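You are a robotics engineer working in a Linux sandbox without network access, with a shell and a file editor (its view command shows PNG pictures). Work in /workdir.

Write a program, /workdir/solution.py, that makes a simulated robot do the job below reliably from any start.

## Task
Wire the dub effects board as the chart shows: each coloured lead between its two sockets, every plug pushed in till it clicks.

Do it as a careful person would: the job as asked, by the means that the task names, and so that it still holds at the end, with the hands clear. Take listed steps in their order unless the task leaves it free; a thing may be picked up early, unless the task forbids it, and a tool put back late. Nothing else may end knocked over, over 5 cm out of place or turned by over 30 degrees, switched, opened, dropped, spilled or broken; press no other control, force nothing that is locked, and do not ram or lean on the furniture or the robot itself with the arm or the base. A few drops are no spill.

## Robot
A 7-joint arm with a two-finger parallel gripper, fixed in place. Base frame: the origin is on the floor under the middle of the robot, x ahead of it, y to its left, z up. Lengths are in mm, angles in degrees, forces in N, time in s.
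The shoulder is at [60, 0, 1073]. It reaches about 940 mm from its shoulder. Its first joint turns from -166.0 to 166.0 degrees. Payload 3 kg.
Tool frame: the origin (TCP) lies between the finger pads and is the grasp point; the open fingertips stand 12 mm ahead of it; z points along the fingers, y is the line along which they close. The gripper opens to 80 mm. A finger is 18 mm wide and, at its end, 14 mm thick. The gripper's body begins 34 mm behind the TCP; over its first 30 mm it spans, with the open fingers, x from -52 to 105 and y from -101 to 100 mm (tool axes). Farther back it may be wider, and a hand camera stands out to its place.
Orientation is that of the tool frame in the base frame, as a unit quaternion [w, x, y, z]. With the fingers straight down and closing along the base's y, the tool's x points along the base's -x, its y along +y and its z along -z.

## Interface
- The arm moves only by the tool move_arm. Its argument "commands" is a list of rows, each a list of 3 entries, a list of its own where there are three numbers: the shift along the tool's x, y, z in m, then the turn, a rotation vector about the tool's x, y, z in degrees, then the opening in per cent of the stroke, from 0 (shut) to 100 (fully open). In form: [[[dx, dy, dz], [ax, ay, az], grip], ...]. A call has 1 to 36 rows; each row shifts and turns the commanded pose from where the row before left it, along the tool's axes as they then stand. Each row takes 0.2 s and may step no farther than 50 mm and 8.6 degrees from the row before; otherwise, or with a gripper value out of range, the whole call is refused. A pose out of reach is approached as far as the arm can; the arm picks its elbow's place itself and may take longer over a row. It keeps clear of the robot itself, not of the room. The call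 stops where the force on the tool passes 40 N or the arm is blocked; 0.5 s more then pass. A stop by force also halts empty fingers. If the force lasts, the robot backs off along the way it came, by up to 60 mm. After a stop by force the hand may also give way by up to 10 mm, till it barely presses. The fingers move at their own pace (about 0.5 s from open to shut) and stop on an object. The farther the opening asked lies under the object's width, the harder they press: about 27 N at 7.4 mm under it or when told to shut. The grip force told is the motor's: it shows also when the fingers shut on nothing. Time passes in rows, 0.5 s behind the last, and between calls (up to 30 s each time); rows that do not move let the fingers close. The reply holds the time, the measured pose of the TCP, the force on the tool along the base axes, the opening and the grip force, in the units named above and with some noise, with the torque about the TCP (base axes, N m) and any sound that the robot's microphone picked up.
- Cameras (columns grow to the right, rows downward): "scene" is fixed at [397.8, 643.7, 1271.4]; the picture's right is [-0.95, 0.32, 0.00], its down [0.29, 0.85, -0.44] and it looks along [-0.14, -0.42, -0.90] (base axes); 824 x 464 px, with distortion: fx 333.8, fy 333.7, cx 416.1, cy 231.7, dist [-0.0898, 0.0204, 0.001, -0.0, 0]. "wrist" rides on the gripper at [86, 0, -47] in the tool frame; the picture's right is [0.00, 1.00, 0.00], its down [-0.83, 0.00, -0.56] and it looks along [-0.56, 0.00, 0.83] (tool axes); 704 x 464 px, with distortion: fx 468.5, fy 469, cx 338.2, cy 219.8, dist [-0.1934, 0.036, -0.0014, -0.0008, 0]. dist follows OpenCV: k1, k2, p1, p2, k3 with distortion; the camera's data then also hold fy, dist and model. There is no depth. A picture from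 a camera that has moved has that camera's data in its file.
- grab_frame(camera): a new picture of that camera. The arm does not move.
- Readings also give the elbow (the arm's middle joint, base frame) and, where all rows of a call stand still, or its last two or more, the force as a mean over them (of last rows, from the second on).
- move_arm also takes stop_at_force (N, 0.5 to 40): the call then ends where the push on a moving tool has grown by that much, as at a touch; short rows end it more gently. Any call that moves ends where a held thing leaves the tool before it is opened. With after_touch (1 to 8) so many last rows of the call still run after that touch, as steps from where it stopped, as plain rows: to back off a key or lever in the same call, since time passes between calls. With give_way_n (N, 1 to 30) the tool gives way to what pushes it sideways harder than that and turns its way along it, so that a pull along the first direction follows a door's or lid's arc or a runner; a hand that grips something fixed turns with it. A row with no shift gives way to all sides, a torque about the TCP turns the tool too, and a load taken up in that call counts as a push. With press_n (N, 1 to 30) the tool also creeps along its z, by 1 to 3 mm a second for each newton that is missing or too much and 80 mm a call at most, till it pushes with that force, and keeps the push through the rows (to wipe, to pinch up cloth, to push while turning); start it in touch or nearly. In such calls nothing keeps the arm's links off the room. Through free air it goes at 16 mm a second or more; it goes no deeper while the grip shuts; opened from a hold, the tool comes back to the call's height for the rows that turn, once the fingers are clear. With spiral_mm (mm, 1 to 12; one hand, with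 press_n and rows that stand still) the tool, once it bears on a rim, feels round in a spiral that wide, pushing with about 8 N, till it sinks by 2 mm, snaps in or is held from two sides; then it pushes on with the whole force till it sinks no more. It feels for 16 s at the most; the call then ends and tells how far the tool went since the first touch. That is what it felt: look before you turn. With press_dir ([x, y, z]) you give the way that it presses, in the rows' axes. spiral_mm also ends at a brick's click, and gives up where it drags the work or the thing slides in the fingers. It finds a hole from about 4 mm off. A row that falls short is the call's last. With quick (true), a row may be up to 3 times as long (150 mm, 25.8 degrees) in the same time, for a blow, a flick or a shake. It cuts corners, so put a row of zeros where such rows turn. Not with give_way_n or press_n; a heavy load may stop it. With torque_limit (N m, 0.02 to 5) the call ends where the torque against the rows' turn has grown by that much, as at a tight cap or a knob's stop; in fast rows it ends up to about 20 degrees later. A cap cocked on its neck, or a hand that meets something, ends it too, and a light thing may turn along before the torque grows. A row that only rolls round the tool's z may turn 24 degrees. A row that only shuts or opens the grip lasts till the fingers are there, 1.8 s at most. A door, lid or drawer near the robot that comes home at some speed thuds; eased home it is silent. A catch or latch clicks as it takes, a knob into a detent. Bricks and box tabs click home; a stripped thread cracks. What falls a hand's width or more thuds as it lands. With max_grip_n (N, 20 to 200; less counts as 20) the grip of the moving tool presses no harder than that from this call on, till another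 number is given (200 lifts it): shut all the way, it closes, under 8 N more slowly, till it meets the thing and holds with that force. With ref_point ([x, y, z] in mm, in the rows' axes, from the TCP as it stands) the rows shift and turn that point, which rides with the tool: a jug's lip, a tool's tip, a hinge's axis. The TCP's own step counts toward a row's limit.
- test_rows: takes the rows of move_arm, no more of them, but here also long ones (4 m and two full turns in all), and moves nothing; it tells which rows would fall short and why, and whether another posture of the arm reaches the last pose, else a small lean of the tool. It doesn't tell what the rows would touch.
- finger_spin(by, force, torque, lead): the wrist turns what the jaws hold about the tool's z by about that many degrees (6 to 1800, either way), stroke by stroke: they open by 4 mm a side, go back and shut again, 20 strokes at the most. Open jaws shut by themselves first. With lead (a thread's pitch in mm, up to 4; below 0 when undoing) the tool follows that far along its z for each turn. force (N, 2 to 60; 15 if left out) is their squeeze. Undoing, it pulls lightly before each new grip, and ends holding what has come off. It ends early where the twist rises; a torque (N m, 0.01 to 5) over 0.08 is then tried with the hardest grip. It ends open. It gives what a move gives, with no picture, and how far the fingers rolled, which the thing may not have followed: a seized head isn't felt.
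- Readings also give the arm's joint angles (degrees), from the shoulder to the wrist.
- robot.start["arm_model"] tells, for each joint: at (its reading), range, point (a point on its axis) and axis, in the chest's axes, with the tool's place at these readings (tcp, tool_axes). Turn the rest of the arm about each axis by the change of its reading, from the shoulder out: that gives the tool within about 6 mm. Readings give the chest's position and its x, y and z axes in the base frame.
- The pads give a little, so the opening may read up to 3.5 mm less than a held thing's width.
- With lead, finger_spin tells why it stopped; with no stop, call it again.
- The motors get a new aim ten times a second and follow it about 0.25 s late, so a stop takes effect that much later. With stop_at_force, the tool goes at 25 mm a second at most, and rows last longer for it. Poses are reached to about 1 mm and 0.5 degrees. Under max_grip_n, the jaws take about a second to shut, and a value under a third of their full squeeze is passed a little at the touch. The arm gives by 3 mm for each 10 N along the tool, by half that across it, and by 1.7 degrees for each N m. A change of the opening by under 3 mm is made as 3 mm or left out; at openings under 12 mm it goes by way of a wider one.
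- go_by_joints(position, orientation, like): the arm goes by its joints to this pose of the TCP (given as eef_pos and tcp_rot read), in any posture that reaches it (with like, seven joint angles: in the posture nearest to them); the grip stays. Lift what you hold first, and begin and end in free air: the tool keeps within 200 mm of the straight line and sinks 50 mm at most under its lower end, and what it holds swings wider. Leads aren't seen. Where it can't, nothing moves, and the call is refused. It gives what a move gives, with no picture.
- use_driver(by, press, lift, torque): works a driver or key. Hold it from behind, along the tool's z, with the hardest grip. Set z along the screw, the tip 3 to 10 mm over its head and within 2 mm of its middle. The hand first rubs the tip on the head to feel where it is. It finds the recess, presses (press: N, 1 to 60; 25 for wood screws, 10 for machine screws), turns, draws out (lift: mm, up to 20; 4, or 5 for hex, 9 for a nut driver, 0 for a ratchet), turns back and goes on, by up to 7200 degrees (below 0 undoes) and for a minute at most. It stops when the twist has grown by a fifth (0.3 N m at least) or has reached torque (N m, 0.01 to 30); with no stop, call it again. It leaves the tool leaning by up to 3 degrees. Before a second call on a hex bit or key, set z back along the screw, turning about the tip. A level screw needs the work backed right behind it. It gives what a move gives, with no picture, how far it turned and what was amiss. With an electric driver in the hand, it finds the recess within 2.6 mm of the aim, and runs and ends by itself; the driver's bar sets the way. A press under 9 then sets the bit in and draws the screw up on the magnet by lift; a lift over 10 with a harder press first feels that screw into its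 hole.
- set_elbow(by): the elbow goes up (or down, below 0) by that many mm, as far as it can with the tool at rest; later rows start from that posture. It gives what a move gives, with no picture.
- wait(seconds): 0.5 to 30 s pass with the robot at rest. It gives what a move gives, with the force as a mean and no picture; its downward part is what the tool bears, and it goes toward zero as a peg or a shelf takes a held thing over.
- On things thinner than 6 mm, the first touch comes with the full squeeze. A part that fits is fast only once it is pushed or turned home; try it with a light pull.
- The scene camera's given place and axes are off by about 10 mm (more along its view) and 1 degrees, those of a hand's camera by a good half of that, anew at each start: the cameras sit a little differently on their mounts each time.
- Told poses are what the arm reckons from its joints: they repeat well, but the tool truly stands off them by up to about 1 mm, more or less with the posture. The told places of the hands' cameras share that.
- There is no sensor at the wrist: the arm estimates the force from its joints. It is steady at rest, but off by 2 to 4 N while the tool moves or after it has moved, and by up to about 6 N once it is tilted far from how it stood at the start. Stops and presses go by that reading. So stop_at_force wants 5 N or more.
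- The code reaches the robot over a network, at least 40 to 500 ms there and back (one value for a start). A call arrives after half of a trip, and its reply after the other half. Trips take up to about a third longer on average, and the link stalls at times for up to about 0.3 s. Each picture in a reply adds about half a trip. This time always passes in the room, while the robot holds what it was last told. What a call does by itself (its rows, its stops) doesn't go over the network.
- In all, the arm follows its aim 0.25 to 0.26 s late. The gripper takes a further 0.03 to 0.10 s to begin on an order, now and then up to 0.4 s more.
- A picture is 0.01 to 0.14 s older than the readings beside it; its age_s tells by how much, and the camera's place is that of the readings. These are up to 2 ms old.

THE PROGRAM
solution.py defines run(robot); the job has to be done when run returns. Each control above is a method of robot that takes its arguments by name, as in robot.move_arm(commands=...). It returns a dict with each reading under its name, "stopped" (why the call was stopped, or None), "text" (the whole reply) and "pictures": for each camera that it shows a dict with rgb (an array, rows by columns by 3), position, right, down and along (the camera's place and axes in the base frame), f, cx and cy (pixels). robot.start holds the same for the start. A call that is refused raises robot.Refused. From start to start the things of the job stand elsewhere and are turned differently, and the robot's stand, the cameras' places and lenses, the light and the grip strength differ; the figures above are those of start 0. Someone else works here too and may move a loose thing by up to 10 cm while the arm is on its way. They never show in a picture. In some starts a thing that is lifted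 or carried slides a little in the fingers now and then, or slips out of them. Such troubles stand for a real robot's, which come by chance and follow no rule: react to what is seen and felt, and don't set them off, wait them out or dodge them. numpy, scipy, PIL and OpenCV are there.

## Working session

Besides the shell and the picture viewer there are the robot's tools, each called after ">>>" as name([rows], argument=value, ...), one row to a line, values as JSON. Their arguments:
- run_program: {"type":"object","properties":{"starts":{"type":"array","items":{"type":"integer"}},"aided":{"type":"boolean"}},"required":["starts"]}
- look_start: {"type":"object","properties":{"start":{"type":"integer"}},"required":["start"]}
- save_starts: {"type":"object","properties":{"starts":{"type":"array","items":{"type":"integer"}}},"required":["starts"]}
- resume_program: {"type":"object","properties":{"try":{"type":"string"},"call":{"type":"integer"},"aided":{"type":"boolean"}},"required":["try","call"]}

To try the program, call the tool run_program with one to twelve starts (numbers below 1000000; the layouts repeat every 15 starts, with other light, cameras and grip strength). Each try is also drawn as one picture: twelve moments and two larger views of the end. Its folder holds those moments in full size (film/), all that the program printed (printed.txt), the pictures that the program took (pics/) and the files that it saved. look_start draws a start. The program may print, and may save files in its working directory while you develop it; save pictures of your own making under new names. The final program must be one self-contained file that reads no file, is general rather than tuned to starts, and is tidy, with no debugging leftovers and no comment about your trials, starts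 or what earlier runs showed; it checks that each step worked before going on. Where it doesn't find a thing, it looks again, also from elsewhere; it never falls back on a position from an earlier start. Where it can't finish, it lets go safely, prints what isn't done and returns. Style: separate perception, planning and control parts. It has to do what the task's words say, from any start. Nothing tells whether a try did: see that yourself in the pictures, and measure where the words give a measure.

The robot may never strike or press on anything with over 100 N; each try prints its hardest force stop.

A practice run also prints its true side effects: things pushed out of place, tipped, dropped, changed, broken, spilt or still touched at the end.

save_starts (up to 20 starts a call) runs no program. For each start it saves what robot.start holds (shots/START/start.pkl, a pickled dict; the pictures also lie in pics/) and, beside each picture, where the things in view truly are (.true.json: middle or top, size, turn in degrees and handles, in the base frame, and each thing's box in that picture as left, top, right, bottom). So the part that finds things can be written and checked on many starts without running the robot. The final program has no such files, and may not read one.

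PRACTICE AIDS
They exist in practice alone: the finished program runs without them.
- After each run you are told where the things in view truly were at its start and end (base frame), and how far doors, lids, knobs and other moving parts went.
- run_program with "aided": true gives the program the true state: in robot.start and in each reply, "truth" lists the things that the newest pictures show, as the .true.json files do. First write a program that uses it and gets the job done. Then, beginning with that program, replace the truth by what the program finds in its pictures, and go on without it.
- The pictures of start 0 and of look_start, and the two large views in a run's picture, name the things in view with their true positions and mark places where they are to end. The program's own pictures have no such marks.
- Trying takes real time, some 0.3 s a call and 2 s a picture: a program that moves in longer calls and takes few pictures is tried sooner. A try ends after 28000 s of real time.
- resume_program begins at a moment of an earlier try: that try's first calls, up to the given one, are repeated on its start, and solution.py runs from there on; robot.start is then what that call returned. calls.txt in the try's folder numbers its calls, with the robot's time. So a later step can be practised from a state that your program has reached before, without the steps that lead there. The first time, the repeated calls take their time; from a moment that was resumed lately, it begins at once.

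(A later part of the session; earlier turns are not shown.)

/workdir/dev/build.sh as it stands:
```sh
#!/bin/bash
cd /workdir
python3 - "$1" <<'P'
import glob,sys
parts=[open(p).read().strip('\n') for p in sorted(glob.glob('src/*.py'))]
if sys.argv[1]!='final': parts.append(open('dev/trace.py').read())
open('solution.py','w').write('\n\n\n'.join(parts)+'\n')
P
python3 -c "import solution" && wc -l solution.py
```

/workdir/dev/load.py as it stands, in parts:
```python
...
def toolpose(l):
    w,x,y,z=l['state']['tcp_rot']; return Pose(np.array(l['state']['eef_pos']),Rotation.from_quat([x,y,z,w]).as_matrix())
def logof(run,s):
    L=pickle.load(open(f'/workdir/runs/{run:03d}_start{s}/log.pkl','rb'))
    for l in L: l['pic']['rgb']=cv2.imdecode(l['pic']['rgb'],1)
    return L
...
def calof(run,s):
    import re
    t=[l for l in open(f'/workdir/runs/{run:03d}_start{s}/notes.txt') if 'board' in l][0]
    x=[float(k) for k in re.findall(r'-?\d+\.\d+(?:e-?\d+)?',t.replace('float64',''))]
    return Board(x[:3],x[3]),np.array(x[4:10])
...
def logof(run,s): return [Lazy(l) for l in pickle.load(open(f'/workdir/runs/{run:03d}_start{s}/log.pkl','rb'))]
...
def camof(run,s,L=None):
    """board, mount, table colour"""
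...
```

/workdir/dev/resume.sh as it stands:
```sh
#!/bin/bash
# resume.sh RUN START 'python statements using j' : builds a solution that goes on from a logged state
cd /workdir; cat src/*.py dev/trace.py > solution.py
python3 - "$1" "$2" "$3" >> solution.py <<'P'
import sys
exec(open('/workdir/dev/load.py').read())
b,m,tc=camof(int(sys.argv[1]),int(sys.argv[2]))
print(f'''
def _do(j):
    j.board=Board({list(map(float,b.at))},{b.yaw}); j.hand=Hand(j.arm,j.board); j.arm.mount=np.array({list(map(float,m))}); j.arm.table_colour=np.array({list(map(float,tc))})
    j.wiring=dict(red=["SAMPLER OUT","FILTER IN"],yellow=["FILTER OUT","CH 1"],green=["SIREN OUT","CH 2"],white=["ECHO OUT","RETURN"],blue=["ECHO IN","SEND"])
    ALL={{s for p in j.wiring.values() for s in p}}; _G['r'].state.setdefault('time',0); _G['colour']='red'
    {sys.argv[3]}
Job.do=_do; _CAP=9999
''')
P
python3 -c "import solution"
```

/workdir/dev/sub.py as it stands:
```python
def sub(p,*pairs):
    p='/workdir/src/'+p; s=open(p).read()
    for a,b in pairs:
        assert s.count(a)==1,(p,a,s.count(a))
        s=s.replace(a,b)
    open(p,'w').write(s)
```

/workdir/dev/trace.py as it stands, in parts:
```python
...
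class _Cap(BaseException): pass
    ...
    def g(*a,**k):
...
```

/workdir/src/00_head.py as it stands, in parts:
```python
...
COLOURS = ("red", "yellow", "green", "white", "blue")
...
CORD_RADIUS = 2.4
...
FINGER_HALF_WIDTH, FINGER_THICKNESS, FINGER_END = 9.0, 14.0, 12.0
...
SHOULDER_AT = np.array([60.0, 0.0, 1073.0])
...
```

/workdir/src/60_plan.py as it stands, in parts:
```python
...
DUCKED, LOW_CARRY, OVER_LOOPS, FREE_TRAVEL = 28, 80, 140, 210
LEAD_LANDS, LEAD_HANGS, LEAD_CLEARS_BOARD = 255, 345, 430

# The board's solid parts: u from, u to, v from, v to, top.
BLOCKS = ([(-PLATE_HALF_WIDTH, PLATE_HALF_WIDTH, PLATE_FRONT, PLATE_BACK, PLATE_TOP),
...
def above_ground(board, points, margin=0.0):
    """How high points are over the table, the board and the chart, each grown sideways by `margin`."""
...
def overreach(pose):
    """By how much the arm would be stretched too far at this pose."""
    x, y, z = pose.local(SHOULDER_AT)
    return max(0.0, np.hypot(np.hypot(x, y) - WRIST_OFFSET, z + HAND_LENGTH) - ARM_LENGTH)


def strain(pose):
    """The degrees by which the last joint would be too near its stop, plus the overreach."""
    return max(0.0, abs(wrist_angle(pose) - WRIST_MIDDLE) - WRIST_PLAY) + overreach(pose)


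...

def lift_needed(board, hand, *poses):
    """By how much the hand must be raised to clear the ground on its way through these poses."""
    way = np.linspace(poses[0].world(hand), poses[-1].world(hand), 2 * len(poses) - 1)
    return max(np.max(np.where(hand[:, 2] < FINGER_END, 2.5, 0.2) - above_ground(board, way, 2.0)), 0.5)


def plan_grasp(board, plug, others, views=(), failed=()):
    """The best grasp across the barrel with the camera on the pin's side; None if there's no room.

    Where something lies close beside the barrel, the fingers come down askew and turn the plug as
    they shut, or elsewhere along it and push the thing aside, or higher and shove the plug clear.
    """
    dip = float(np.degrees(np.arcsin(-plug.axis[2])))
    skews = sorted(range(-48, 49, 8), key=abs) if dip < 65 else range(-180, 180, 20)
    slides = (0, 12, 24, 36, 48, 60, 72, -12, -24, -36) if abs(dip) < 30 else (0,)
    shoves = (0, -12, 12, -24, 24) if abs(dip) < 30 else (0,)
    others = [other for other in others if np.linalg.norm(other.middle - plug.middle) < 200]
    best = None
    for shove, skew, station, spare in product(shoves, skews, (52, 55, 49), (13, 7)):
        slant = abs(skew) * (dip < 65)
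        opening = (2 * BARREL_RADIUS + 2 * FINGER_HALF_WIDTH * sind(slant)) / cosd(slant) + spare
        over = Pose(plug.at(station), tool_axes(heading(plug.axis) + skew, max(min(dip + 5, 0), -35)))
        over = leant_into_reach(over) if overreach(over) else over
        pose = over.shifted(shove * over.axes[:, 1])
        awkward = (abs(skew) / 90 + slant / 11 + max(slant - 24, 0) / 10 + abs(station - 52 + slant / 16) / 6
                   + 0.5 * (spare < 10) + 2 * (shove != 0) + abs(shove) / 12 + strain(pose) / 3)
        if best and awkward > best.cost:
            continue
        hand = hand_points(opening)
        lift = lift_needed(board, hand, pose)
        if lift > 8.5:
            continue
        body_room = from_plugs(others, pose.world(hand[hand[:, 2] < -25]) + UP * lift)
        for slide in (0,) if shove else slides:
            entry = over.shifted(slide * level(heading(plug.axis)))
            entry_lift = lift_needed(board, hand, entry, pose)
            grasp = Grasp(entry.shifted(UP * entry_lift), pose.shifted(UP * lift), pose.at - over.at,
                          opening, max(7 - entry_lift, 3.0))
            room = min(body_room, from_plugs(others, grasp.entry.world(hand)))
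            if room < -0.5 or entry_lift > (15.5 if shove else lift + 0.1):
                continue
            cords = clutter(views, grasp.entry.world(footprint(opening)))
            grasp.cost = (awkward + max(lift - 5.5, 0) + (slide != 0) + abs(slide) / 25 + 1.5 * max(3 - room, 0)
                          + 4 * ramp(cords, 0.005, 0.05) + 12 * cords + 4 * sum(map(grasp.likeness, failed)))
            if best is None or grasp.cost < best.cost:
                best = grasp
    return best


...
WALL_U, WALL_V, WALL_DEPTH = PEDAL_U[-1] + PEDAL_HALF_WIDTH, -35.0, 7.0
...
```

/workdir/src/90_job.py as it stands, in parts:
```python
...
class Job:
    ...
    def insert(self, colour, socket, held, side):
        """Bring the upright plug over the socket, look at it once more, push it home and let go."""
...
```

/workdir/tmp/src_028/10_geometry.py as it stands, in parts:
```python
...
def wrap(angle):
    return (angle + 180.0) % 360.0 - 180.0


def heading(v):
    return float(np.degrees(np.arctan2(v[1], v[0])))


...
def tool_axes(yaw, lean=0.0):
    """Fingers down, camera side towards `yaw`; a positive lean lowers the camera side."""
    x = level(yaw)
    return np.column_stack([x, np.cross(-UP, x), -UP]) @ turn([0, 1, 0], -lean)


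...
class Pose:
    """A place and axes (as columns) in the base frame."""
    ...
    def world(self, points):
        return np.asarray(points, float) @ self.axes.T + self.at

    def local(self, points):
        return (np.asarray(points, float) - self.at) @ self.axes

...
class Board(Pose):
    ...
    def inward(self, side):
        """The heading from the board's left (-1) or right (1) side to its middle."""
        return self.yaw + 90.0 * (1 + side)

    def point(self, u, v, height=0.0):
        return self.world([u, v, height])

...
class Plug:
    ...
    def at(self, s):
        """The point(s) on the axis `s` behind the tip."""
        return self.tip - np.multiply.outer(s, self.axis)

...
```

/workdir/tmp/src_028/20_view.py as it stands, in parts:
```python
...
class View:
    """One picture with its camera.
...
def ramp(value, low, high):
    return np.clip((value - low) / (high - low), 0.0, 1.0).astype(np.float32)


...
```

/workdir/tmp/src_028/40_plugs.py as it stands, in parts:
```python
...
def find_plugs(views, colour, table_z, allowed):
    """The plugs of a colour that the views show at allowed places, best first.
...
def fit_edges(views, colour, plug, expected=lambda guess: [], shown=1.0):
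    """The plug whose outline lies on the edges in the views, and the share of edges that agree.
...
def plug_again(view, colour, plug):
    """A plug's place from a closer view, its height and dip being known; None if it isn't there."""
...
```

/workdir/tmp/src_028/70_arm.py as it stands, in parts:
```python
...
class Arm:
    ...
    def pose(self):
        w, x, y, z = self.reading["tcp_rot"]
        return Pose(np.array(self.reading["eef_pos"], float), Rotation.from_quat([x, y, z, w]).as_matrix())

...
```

```bash
cd /workdir; python3 - <<'P'
import sys; sys.path.insert(0,'dev')
from sub import sub
sub('60_plan.py',
('''def lift_needed(board, hand, *poses):
    """By how much the hand must be raised to clear the ground on its way through these poses."""
    way = np.linspace(poses[0].world(hand), poses[-1].world(hand), 2 * len(poses) - 1)
    return max(np.max(np.where(hand[:, 2] < FINGER_END, 2.5, 0.2) - above_ground(board, way, 2.0)), 0.5)
''','''def lift_needed(board, hand, floor, *poses):
    """By how much the hand must be raised on its way through these poses, for its tips to be `floor` over the ground."""
    way = np.linspace(poses[0].world(hand), poses[-1].world(hand), 2 * len(poses) - 1)
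    return max(np.max(np.where(hand[:, 2] < FINGER_END, 2.5, floor) - above_ground(board, way, 2.0)), 0.5)
'''.replace('for its tips to be `floor` over the ground','to keep its tips `floor` up')),
('''    they shut, or elsewhere along it and push the thing aside, or higher and shove the plug clear.
''','''    they shut, or elsewhere along it and push the thing aside, or higher and shove the plug clear.
    A plug that lies raised is gripped with the fingertips above the cords on the ground.
'''),
('''        lift = lift_needed(board, hand, pose)
''','''        raised = lift_needed(board, hand, OVER_CORDS, pose) < 6.5
        floor, cords_matter = (OVER_CORDS, 0.2) if raised else (0.2, 1.0)
        lift = lift_needed(board, hand, floor, pose)
'''),
('lift_needed(board, hand, entry, pose)','lift_needed(board, hand, floor, entry, pose)'),
('''                          + 4 * ramp(cords, 0.005, 0.05) + 12 * cords + 4 * sum(map(grasp.likeness, failed)))
''','''                          + cords_matter * (4 * ramp(cords, 0.005, 0.05) + 12 * cords)
                          + 4 * sum(map(grasp.likeness, failed)))
'''),
('''LEAD_LANDS, LEAD_HANGS, LEAD_CLEARS_BOARD = 255, 345, 430
''','''LEAD_LANDS, LEAD_HANGS, LEAD_CLEARS_BOARD = 255, 345, 430
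OVER_CORDS = 2 * CORD_RADIUS + 0.3      # of the fingertips over the ground
'''))
P
cat > tmp/t62.py <<'P'
exec(open('/workdir/dev/load.py').read())
import time
for run,s,c in eval(sys.argv[1]):
    L=logof(run,s); b,m,tc=camof(run,s,L)
    R=[l for l in L if l['call']<c and l['tag'].endswith('look_round')][-2:]; P=[l for l in L if l['call']<c and l['tag'].endswith('pick_up')][-2:]
    V=[View(l['pic'],m,tc) for l in R]; C=[View(l['pic'],m,tc) for l in P]; col=R[0]['colour']
    ok=lambda p:(above_ground(b,p)>4.5)&(np.abs(b.local(p)[...,0])>185)
    al={k:[p for p in find_plugs(V,k,b.table_z,ok) if p.score>.7][:2] for k in COLOURS}
    tcp=toolpose(P[-1]).at; p0=min(al[col],key=lambda p:np.linalg.norm((p.at(52)-tcp)[:2]))
    others=[q for k in al for q in al[k] if q is not p0]
    p1=fit_edges(V,col,p0)[0]; p2=fit_edges(V+C[:1],col,p1)[0]; p=plug_again(C[1],col,p2)
    t=time.time(); g=plan_grasp(b,p,others,C[:1])
    H=lambda q:round(float(b.local(q.at(52))[2]+40),1)
    print(run,s,c,'heights',H(p1),H(p2),H(p),'dip',round(np.degrees(np.arcsin(-p.axis[2]))),'->',g and f"cost{g.cost:.1f} skew{wrap(g.pose.yaw-heading(p.axis)):.0f} lean{g.pose.lean:.0f} open{g.opening:.0f} slide{(g.entry.at-g.pose.at)@g.pose.axes[:,0]:.0f} tips{b.local(g.pose.at)[2]+28:.1f}",round(time.time()-t,2))
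P
python3 tmp/t62.py "[(21,103,85),(28,208,86),(28,209,188),(28,203,497),(28,203,516),(28,207,88),(28,209,326),(27,119,313),(27,119,328),(28,201,36),(28,201,287),(28,203,246),(28,206,292),(27,116,368),(27,124,86),(28,208,496),(28,200,84),(28,207,291),(28,207,256),(27,113,286),(27,119,85),(28,201,213)]"
```

```text
21 103 85 heights 9.6 9.7 9.6 dip 6 -> cost3.4 skew0 lean-0 open28 slide60 tips0.2 0.29
28 208 86 heights 9.6 9.3 9.2 dip 7 -> cost3.4 skew0 lean-0 open28 slide60 tips0.2 0.31
28 209 188 heights 13.1 12.9 12.9 dip -3 -> cost3.2 skew0 lean-0 open28 slide-36 tips5.1 0.25
28 203 497 heights 7.0 8.4 8.3 dip 1 -> cost3.4 skew0 lean-0 open28 slide60 tips0.2 0.25
28 203 516 heights 6.9 6.9 6.9 dip -1 -> cost3.4 skew0 lean-0 open28 slide60 tips0.2 0.24
28 207 88 heights 20.2 22.4 22.3 dip 23 -> cost4.8 skew32 lean-0 open42 slide0 tips9.7 0.35
28 209 326 heights 18.8 18.5 18.1 dip 16 -> cost1.0 skew0 lean-0 open28 slide0 tips6.6 0.11
27 119 313 heights 15.0 14.1 14.0 dip 11 -> cost1.1 skew0 lean-0 open28 slide0 tips5.1 0.14
27 119 328 heights 11.6 11.3 11.2 dip 6 -> cost1.4 skew0 lean-0 open28 slide0 tips5.1 0.14
28 201 36 heights 8.4 8.7 8.7 dip 0 -> cost2.9 skew0 lean-0 open22 slide-36 tips0.2 0.11
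28 201 287 heights 8.2 9.5 9.4 dip 10 -> cost2.9 skew0 lean-0 open22 slide-36 tips0.2 0.27
28 203 246 heights 6.6 8.3 8.3 dip 1 -> cost3.6 skew-8 lean-0 open31 slide-36 tips0.2 0.2
28 206 292 heights 16.7 18.4 18.5 dip 17 -> cost1.3 skew0 lean-0 open28 slide0 tips7.0 0.14
27 116 368 heights 15.2 12.6 12.5 dip 10 -> cost1.1 skew0 lean-0 open28 slide0 tips5.1 0.16
27 124 86 heights 12.3 11.7 11.9 dip -2 -> cost2.0 skew-8 lean-0 open31 slide0 tips5.1 0.19
28 208 496 heights 8.3 8.2 8.2 dip 4 -> cost2.4 skew0 lean-0 open28 slide36 tips0.2 0.23
28 200 84 heights 31.6 32.6 32.5 dip 36 -> cost0.5 skew0 lean-0 open28 slide0 tips22.8 0.03
28 207 291 heights 8.9 8.5 8.3 dip 2 -> cost3.1 skew-0 lean7 open22 slide-36 tips1.2 0.35
28 207 256 heights 7.9 9.1 9.1 dip 8 -> cost4.4 skew0 lean-0 open28 slide72 tips0.2 0.41
27 113 286 heights 18.0 17.4 17.4 dip 16 -> cost0.9 skew0 lean-0 open28 slide0 tips5.1 0.12
27 119 85 heights 19.2 18.9 18.8 dip 17 -> cost0.2 skew0 lean-0 open28 slide0 tips7.3 0.05
28 201 213 heights 16.7 17.9 17.7 dip 16 -> cost1.3 skew0 lean-0 open28 slide0 tips6.2 0.14
```

```bash
cd /workdir; python3 - <<'P'
import sys; sys.path.insert(0,'dev')
from sub import sub
sub('60_plan.py',
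('''    A plug that lies raised is gripped with the fingertips above the cords on the ground.
''','''    If it lies on a cord, they stop short of that.
'''),
('''    for shove, skew, station, spare in product(shoves, skews, (52, 55, 49), (13, 7)):
''','''    for shove, skew, station, spare, floor in product(shoves, skews, (52, 55, 49), (13, 7), (0.2, OVER_CORDS)):
'''),
('''+ 0.5 * (spare < 10) + 2 * (shove != 0) + abs(shove) / 12 + strain(pose) / 3)''',
 '''+ 0.5 * (spare < 10) + floor / 12 + 2 * (shove != 0) + abs(shove) / 12 + strain(pose) / 3)'''),
('''        raised = lift_needed(board, hand, OVER_CORDS, pose) < 6.5
        floor, cords_matter = (OVER_CORDS, 0.2) if raised else (0.2, 1.0)
''',''),
('''        if lift > 8.5:
''','''        if lift > (7.0 if floor == OVER_CORDS else 8.5):
'''),
('''                          + cords_matter * (4 * ramp(cords, 0.005, 0.05) + 12 * cords)
''','''                          + (4 * ramp(cords, 0.005, 0.05) + 12 * cords) * (0.15 if floor == OVER_CORDS else 1.0)
'''))
P
python3 tmp/t62.py "[(21,103,85),(28,209,188),(28,207,88),(28,209,326),(27,119,313),(27,119,328),(28,206,292),(27,116,368),(27,124,86),(28,200,84),(28,207,291),(27,113,286),(27,119,85),(28,201,213),(21,108,189),(21,108,200),(21,108,211),(21,108,685),(21,108,696),(21,108,707)]"
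cat > tmp/t63.py <<'P'
exec(open('/workdir/dev/load.py').read())
# reach model against the elbow's bend, and the overreach of planned places in all layouts
import re
X=[]
for d in sorted(glob.glob('runs/028_start*')):
    s=int(d.split('start')[1]); L=logof(28,s); b,m=calof(28,s)
    for l in L:
        P=toolpose(l); x,y,z=P.local(SHOULDER_AT); X.append((np.hypot(np.hypot(x,y)-88,z+210),l['state']['joint angles'][3]))
    o=[]
    for side in(-1,1):
        o+= [overreach(Pose(b.point(side*405,54,345),tool_axes(b.inward(side)))),overreach(Pose(b.point(side*220,WALL_V,430),tool_axes(0))),overreach(Pose(b.point(side*415,110,-28),tool_axes(0)))]
    print(s,np.round(o), max(round(overreach(toolpose(l))) for l in L))
X=np.array(sorted(X)); print(X[-40::4])
P
python3 tmp/t63.py
```

```text
21 103 85 heights 9.6 9.7 9.6 dip 6 -> cost3.4 skew0 lean-0 open28 slide60 tips0.2 0.37
28 209 188 heights 13.1 12.9 12.9 dip -3 -> cost3.4 skew0 lean-0 open28 slide60 tips1.4 0.54
28 207 88 heights 20.2 22.4 22.3 dip 23 -> cost5.1 skew32 lean-0 open42 slide0 tips9.7 0.73
28 209 326 heights 18.8 18.5 18.1 dip 16 -> cost1.2 skew0 lean-0 open28 slide0 tips6.6 0.18
27 119 313 heights 15.0 14.1 14.0 dip 11 -> cost1.2 skew0 lean-0 open28 slide0 tips5.1 0.19
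27 119 328 heights 11.6 11.3 11.2 dip 6 -> cost1.6 skew0 lean-0 open28 slide0 tips5.1 0.26
28 206 292 heights 16.7 18.4 18.5 dip 17 -> cost1.4 skew0 lean-0 open28 slide0 tips7.0 0.23
27 116 368 heights 15.2 12.6 12.5 dip 10 -> cost1.3 skew0 lean-0 open28 slide0 tips5.1 0.22
27 124 86 heights 12.3 11.7 11.9 dip -2 -> cost2.1 skew-8 lean-0 open31 slide0 tips5.1 0.32
28 200 84 heights 31.6 32.6 32.5 dip 36 -> cost0.5 skew0 lean-0 open28 slide0 tips22.8 0.04
28 207 291 heights 8.9 8.5 8.3 dip 2 -> cost3.1 skew-0 lean7 open22 slide-36 tips1.2 0.45
27 113 286 heights 18.0 17.4 17.4 dip 16 -> cost1.2 skew0 lean-0 open28 slide0 tips5.1 0.19
27 119 85 heights 19.2 18.9 18.8 dip 17 -> cost0.5 skew0 lean-0 open28 slide0 tips8.1 0.12
28 201 213 heights 16.7 17.9 17.7 dip 16 -> cost1.4 skew0 lean-0 open28 slide0 tips6.2 0.29
21 108 189 heights 8.1 7.1 7.2 dip -2 -> cost0.0 skew0 lean-0 open28 slide0 tips0.2 0.09
21 108 200 heights 6.7 7.5 7.4 dip -1 -> cost0.0 skew0 lean-0 open28 slide0 tips0.2 0.08
21 108 211 heights 8.4 8.8 8.8 dip -1 -> cost0.0 skew0 lean-0 open28 slide0 tips0.2 0.09
21 108 685 heights 7.0 7.7 7.8 dip 0 -> cost0.0 skew0 lean-0 open28 slide0 tips0.2 0.09
21 108 696 heights 6.6 7.7 7.7 dip -3 -> cost0.0 skew0 lean-0 open28 slide0 tips0.2 0.09
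21 108 707 heights 9.9 10.1 10.1 dip 7 -> cost4.0 skew-16 lean-0 open28 slide12 tips0.2 0.15
200 [0. 0. 0. 0. 0. 0.] 0
201 [0. 0. 0. 0. 0. 0.] 0
202 [0. 0. 4. 0. 0. 0.] 0
203 [ 0.  0.  0. 31.  0. 46.] 0
204 [0. 0. 0. 0. 0. 0.] 0
205 [53.  0. 71.  0.  0. 11.] 0
206 [0. 0. 0. 0. 0. 0.] 0
207 [27.  0. 45. 15.  0. 33.] 14
208 [0. 0. 0. 0. 0. 0.] 0
209 [ 0.  0.  0. 31.  0. 46.] 0
210 [16.  0. 31.  0.  0.  0.] 0
211 [0. 0. 0. 0. 0. 0.] 0
[[646.29  79.5 ]
 [650.73  77.3 ]
 [655.66  75.4 ]
 [657.21  74.9 ]
 [658.81  74.1 ]
 [662.02  72.6 ]
 [666.75  69.9 ]
 [696.32  55.9 ]
 [703.3   51.4 ]
 [709.23  46.5 ]]
```

```bash
cd /workdir; dev/resume.sh 28 207 'j.home={"SAMPLER OUT","FILTER IN","ECHO IN","SEND"}; j.arm.settle(); j.last_seen["white"]=j.board.point(-317,-13,-32); j.wire("white")'
```

```text
(no output)
```

>>> resume_program(try="028_start207", call=242)

```text
start 207: the program ran to its end; ended at 710 s after 124 calls; force stops 0; side effects: none; picture: runs/029_start207/film.png
truly, at the start (base frame, mm): green patch lead middle [214.0, 741.0, 733.0]; green plug middle [111.0, 684.0, 737.0], turned -51.0 degrees; green plug middle [136.0, 653.0, 737.0], turned -51.0 degrees; white patch lead middle [299.0, 740.0, 733.0]; white plug middle [207.0, 667.0, 737.0], turned -42.0 degrees; white plug middle [237.0, 640.0, 737.0], turned -42.0 degrees; red patch lead middle [327.0, 606.0, 733.0]; red plug middle [222.0, 555.0, 737.0], turned -54.0 degrees; red plug middle [245.0, 523.0, 737.0], turned -54.0 degrees; blue patch lead middle [750.0, 291.0, 733.0]; blue plug middle [636.0, 265.0, 737.0], turned -67.0 degrees; blue plug middle [651.0, 228.0, 737.0], turned -67.0 degrees; yellow patch lead middle [840.0, 214.0, 733.0]; yellow plug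 middle [724.0, 194.0, 737.0], turned -71.0 degrees; yellow plug middle [737.0, 157.0, 737.0], turned -71.0 degrees
truly, at the end (base frame, mm): green patch lead middle [213.0, 742.0, 733.0]; green plug middle [111.0, 684.0, 737.0], turned -51.0 degrees; green plug middle [137.0, 653.0, 737.0], turned -49.0 degrees; white patch lead middle [657.0, 343.0, 833.0]; white plug middle [611.0, 410.0, 779.0], turned -89.0 degrees; white plug middle [587.0, 321.0, 779.0], turned -147.0 degrees; red patch lead middle [368.0, 468.0, 849.0]; red plug middle [392.0, 516.0, 779.0], turned 31.0 degrees; red plug middle [428.0, 479.0, 779.0], turned 89.0 degrees; blue patch lead middle [608.0, 393.0, 809.0]; blue plug middle [572.0, 450.0, 779.0], turned 179.0 degrees; blue plug middle [558.0, 349.0, 779.0], turned -150.0 degrees; yellow patch lead middle [840.0, 214.0, 733.0]; yellow plug middle [726.0, 191.0, 737.0], turned -67.0 degrees; yellow plug middle [737.0, 157.0, 738.0], turned -71.0 degrees; patch chart middle [749.0, 620.0, 863.0], turned -55.0 degrees
white lead: the fingers don't hold just a plug's barrel; going on from there
Not done: the yellow, green lead
```

```bash
cd /workdir; cut -c1-200 runs/029_start207/notes.txt | head -30; dev/build.sh
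```

```text
[6] look_round white (-317,-13,-32) ['(-356,-21,-32)h-87d6s1.00', '(-332,-16,-31)h-90d-5s0.99'] T:
[8] plug_again (-356,-21,-32)h-86d6s0.95 T:
[10] plug_again (-356,-19,-32)h-86d7s0.73 T:
[15] SETBACK pick_up/pick the fingers don't hold just a plug's barrel t503 at(-357,-6,-27) F(0,-1,0) gap5.1 q(72,54,6,87,-8,40,32)
[20] put_down t512 at(-266,-10,36) F(0,-2,-2) gap45.1 q(64,39,7,103,-7,38,26)
[21] recover t519 at(-266,-11,210) F(0,0,-1) gap45.1 q(62,23,9,101,-5,56,24)
[25] look_round white (-265,-10,-28) ['(-324,38,-34)h-122d3s0.95', '(-268,28,-32)h-84d-0s0.94'] T:
[27] plug_again (-325,35,-34)h-120d3s1.00 T:
[29] plug_again (-325,35,-33)h-120d2s0.95 T:
[34] pick open28 slide0 shove0 cost0.0 yaw-120 dz1.3 t541 at(-319,46,14) F(0,0,-1) gap13.6 q(70,53,2,80,-2,46,58)
[37] held_plug sw89 reach50.7 grip(-0.0,5.8) tip[50.7 -0.5  7.1] sc1.09 n2 
[42] swing_upright t563 at(-204,-35,59) F(-1,0,-2) gap14.0 q(51,36,21,106,-38,55,-40)
[45] held_plug sw6 reach52.5 grip(-6.3,6.4) tip[-0.6  0.1 58.6] sc1.27 n2 
[50] lay_out t588 at(159,2,138) F(-1,-2,0) gap14.0 q(24,24,8,112,-4,45,78)
[54] held_plug sw6 reach52.3 grip(-6.3,6.4) tip[-0.7  0.4 58.3] sc1.31 n2 
[59] feed_pin ECHO OUT yaw-180 t602 at(151,0,47) F(2,-2,1) gap14.0 q(30,33,3,113,-14,34,88)
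[66]    ! move_arm  snap t608 at(152,0,27) F(0,0,14) gap14.0 q(30,35,2,113,-14,31,88)
[69] push_home ECHO OUT True t611 at(152,0,27) F(5,2,5) gap14.0 q(30,35,2,113,-14,31,88)
[73] height_in_socket ECHO OUT None
[77] look_round white (323,-40,345) ['(306,-103,-25)h-57d6s0.99'] T:
[79] plug_again (307,-103,-25)h-56d7s1.00 T:
[81] plug_again (304,-98,-31)h-56d10s0.86 T:
[86] pick open28 slide0 shove0 cost0.0 yaw-56 dz1.4 t644 at(297,-88,14) F(0,1,-2) gap13.6 q(6,34,9,118,-11,28,-55)
[89] held_plug sw78 reach54.8 grip(0.6,2.9) tip[54.3  0.1 13.8] sc1.19 n2 
[94] swing_upright t664 at(205,-35,61) F(-1,-1,-1) gap14.0 q(28,32,-6,110,29,50,46)
[97] held_plug sw3 reach53.7 grip(-3.3,5.9) tip[-0.7 -0.1 59.5] sc1.50 n2 
[102] held_plug sw3 reach53.8 grip(-3.2,5.9) tip[-0.5 -0.2 59.6] sc1.42 n2 
[107]    ! move_arm stopped in row 8: the force on the tool changed by as much as was aske  t686 at(109,80,52) F(1,-3,-2) gap14.0 q(48,43,-12,94,8,43,78)
[108] feed_pin RETURN yaw-180 t687 at(109,80,49) F(1,-1,0) gap14.0 q(48,43,-12,94,8,43,78)
[116]    ! move_arm  snap t694 at(110,80,29) F(1,1,16) gap14.0 q(47,46,-11,93,8,41,78)
1925 solution.py
```

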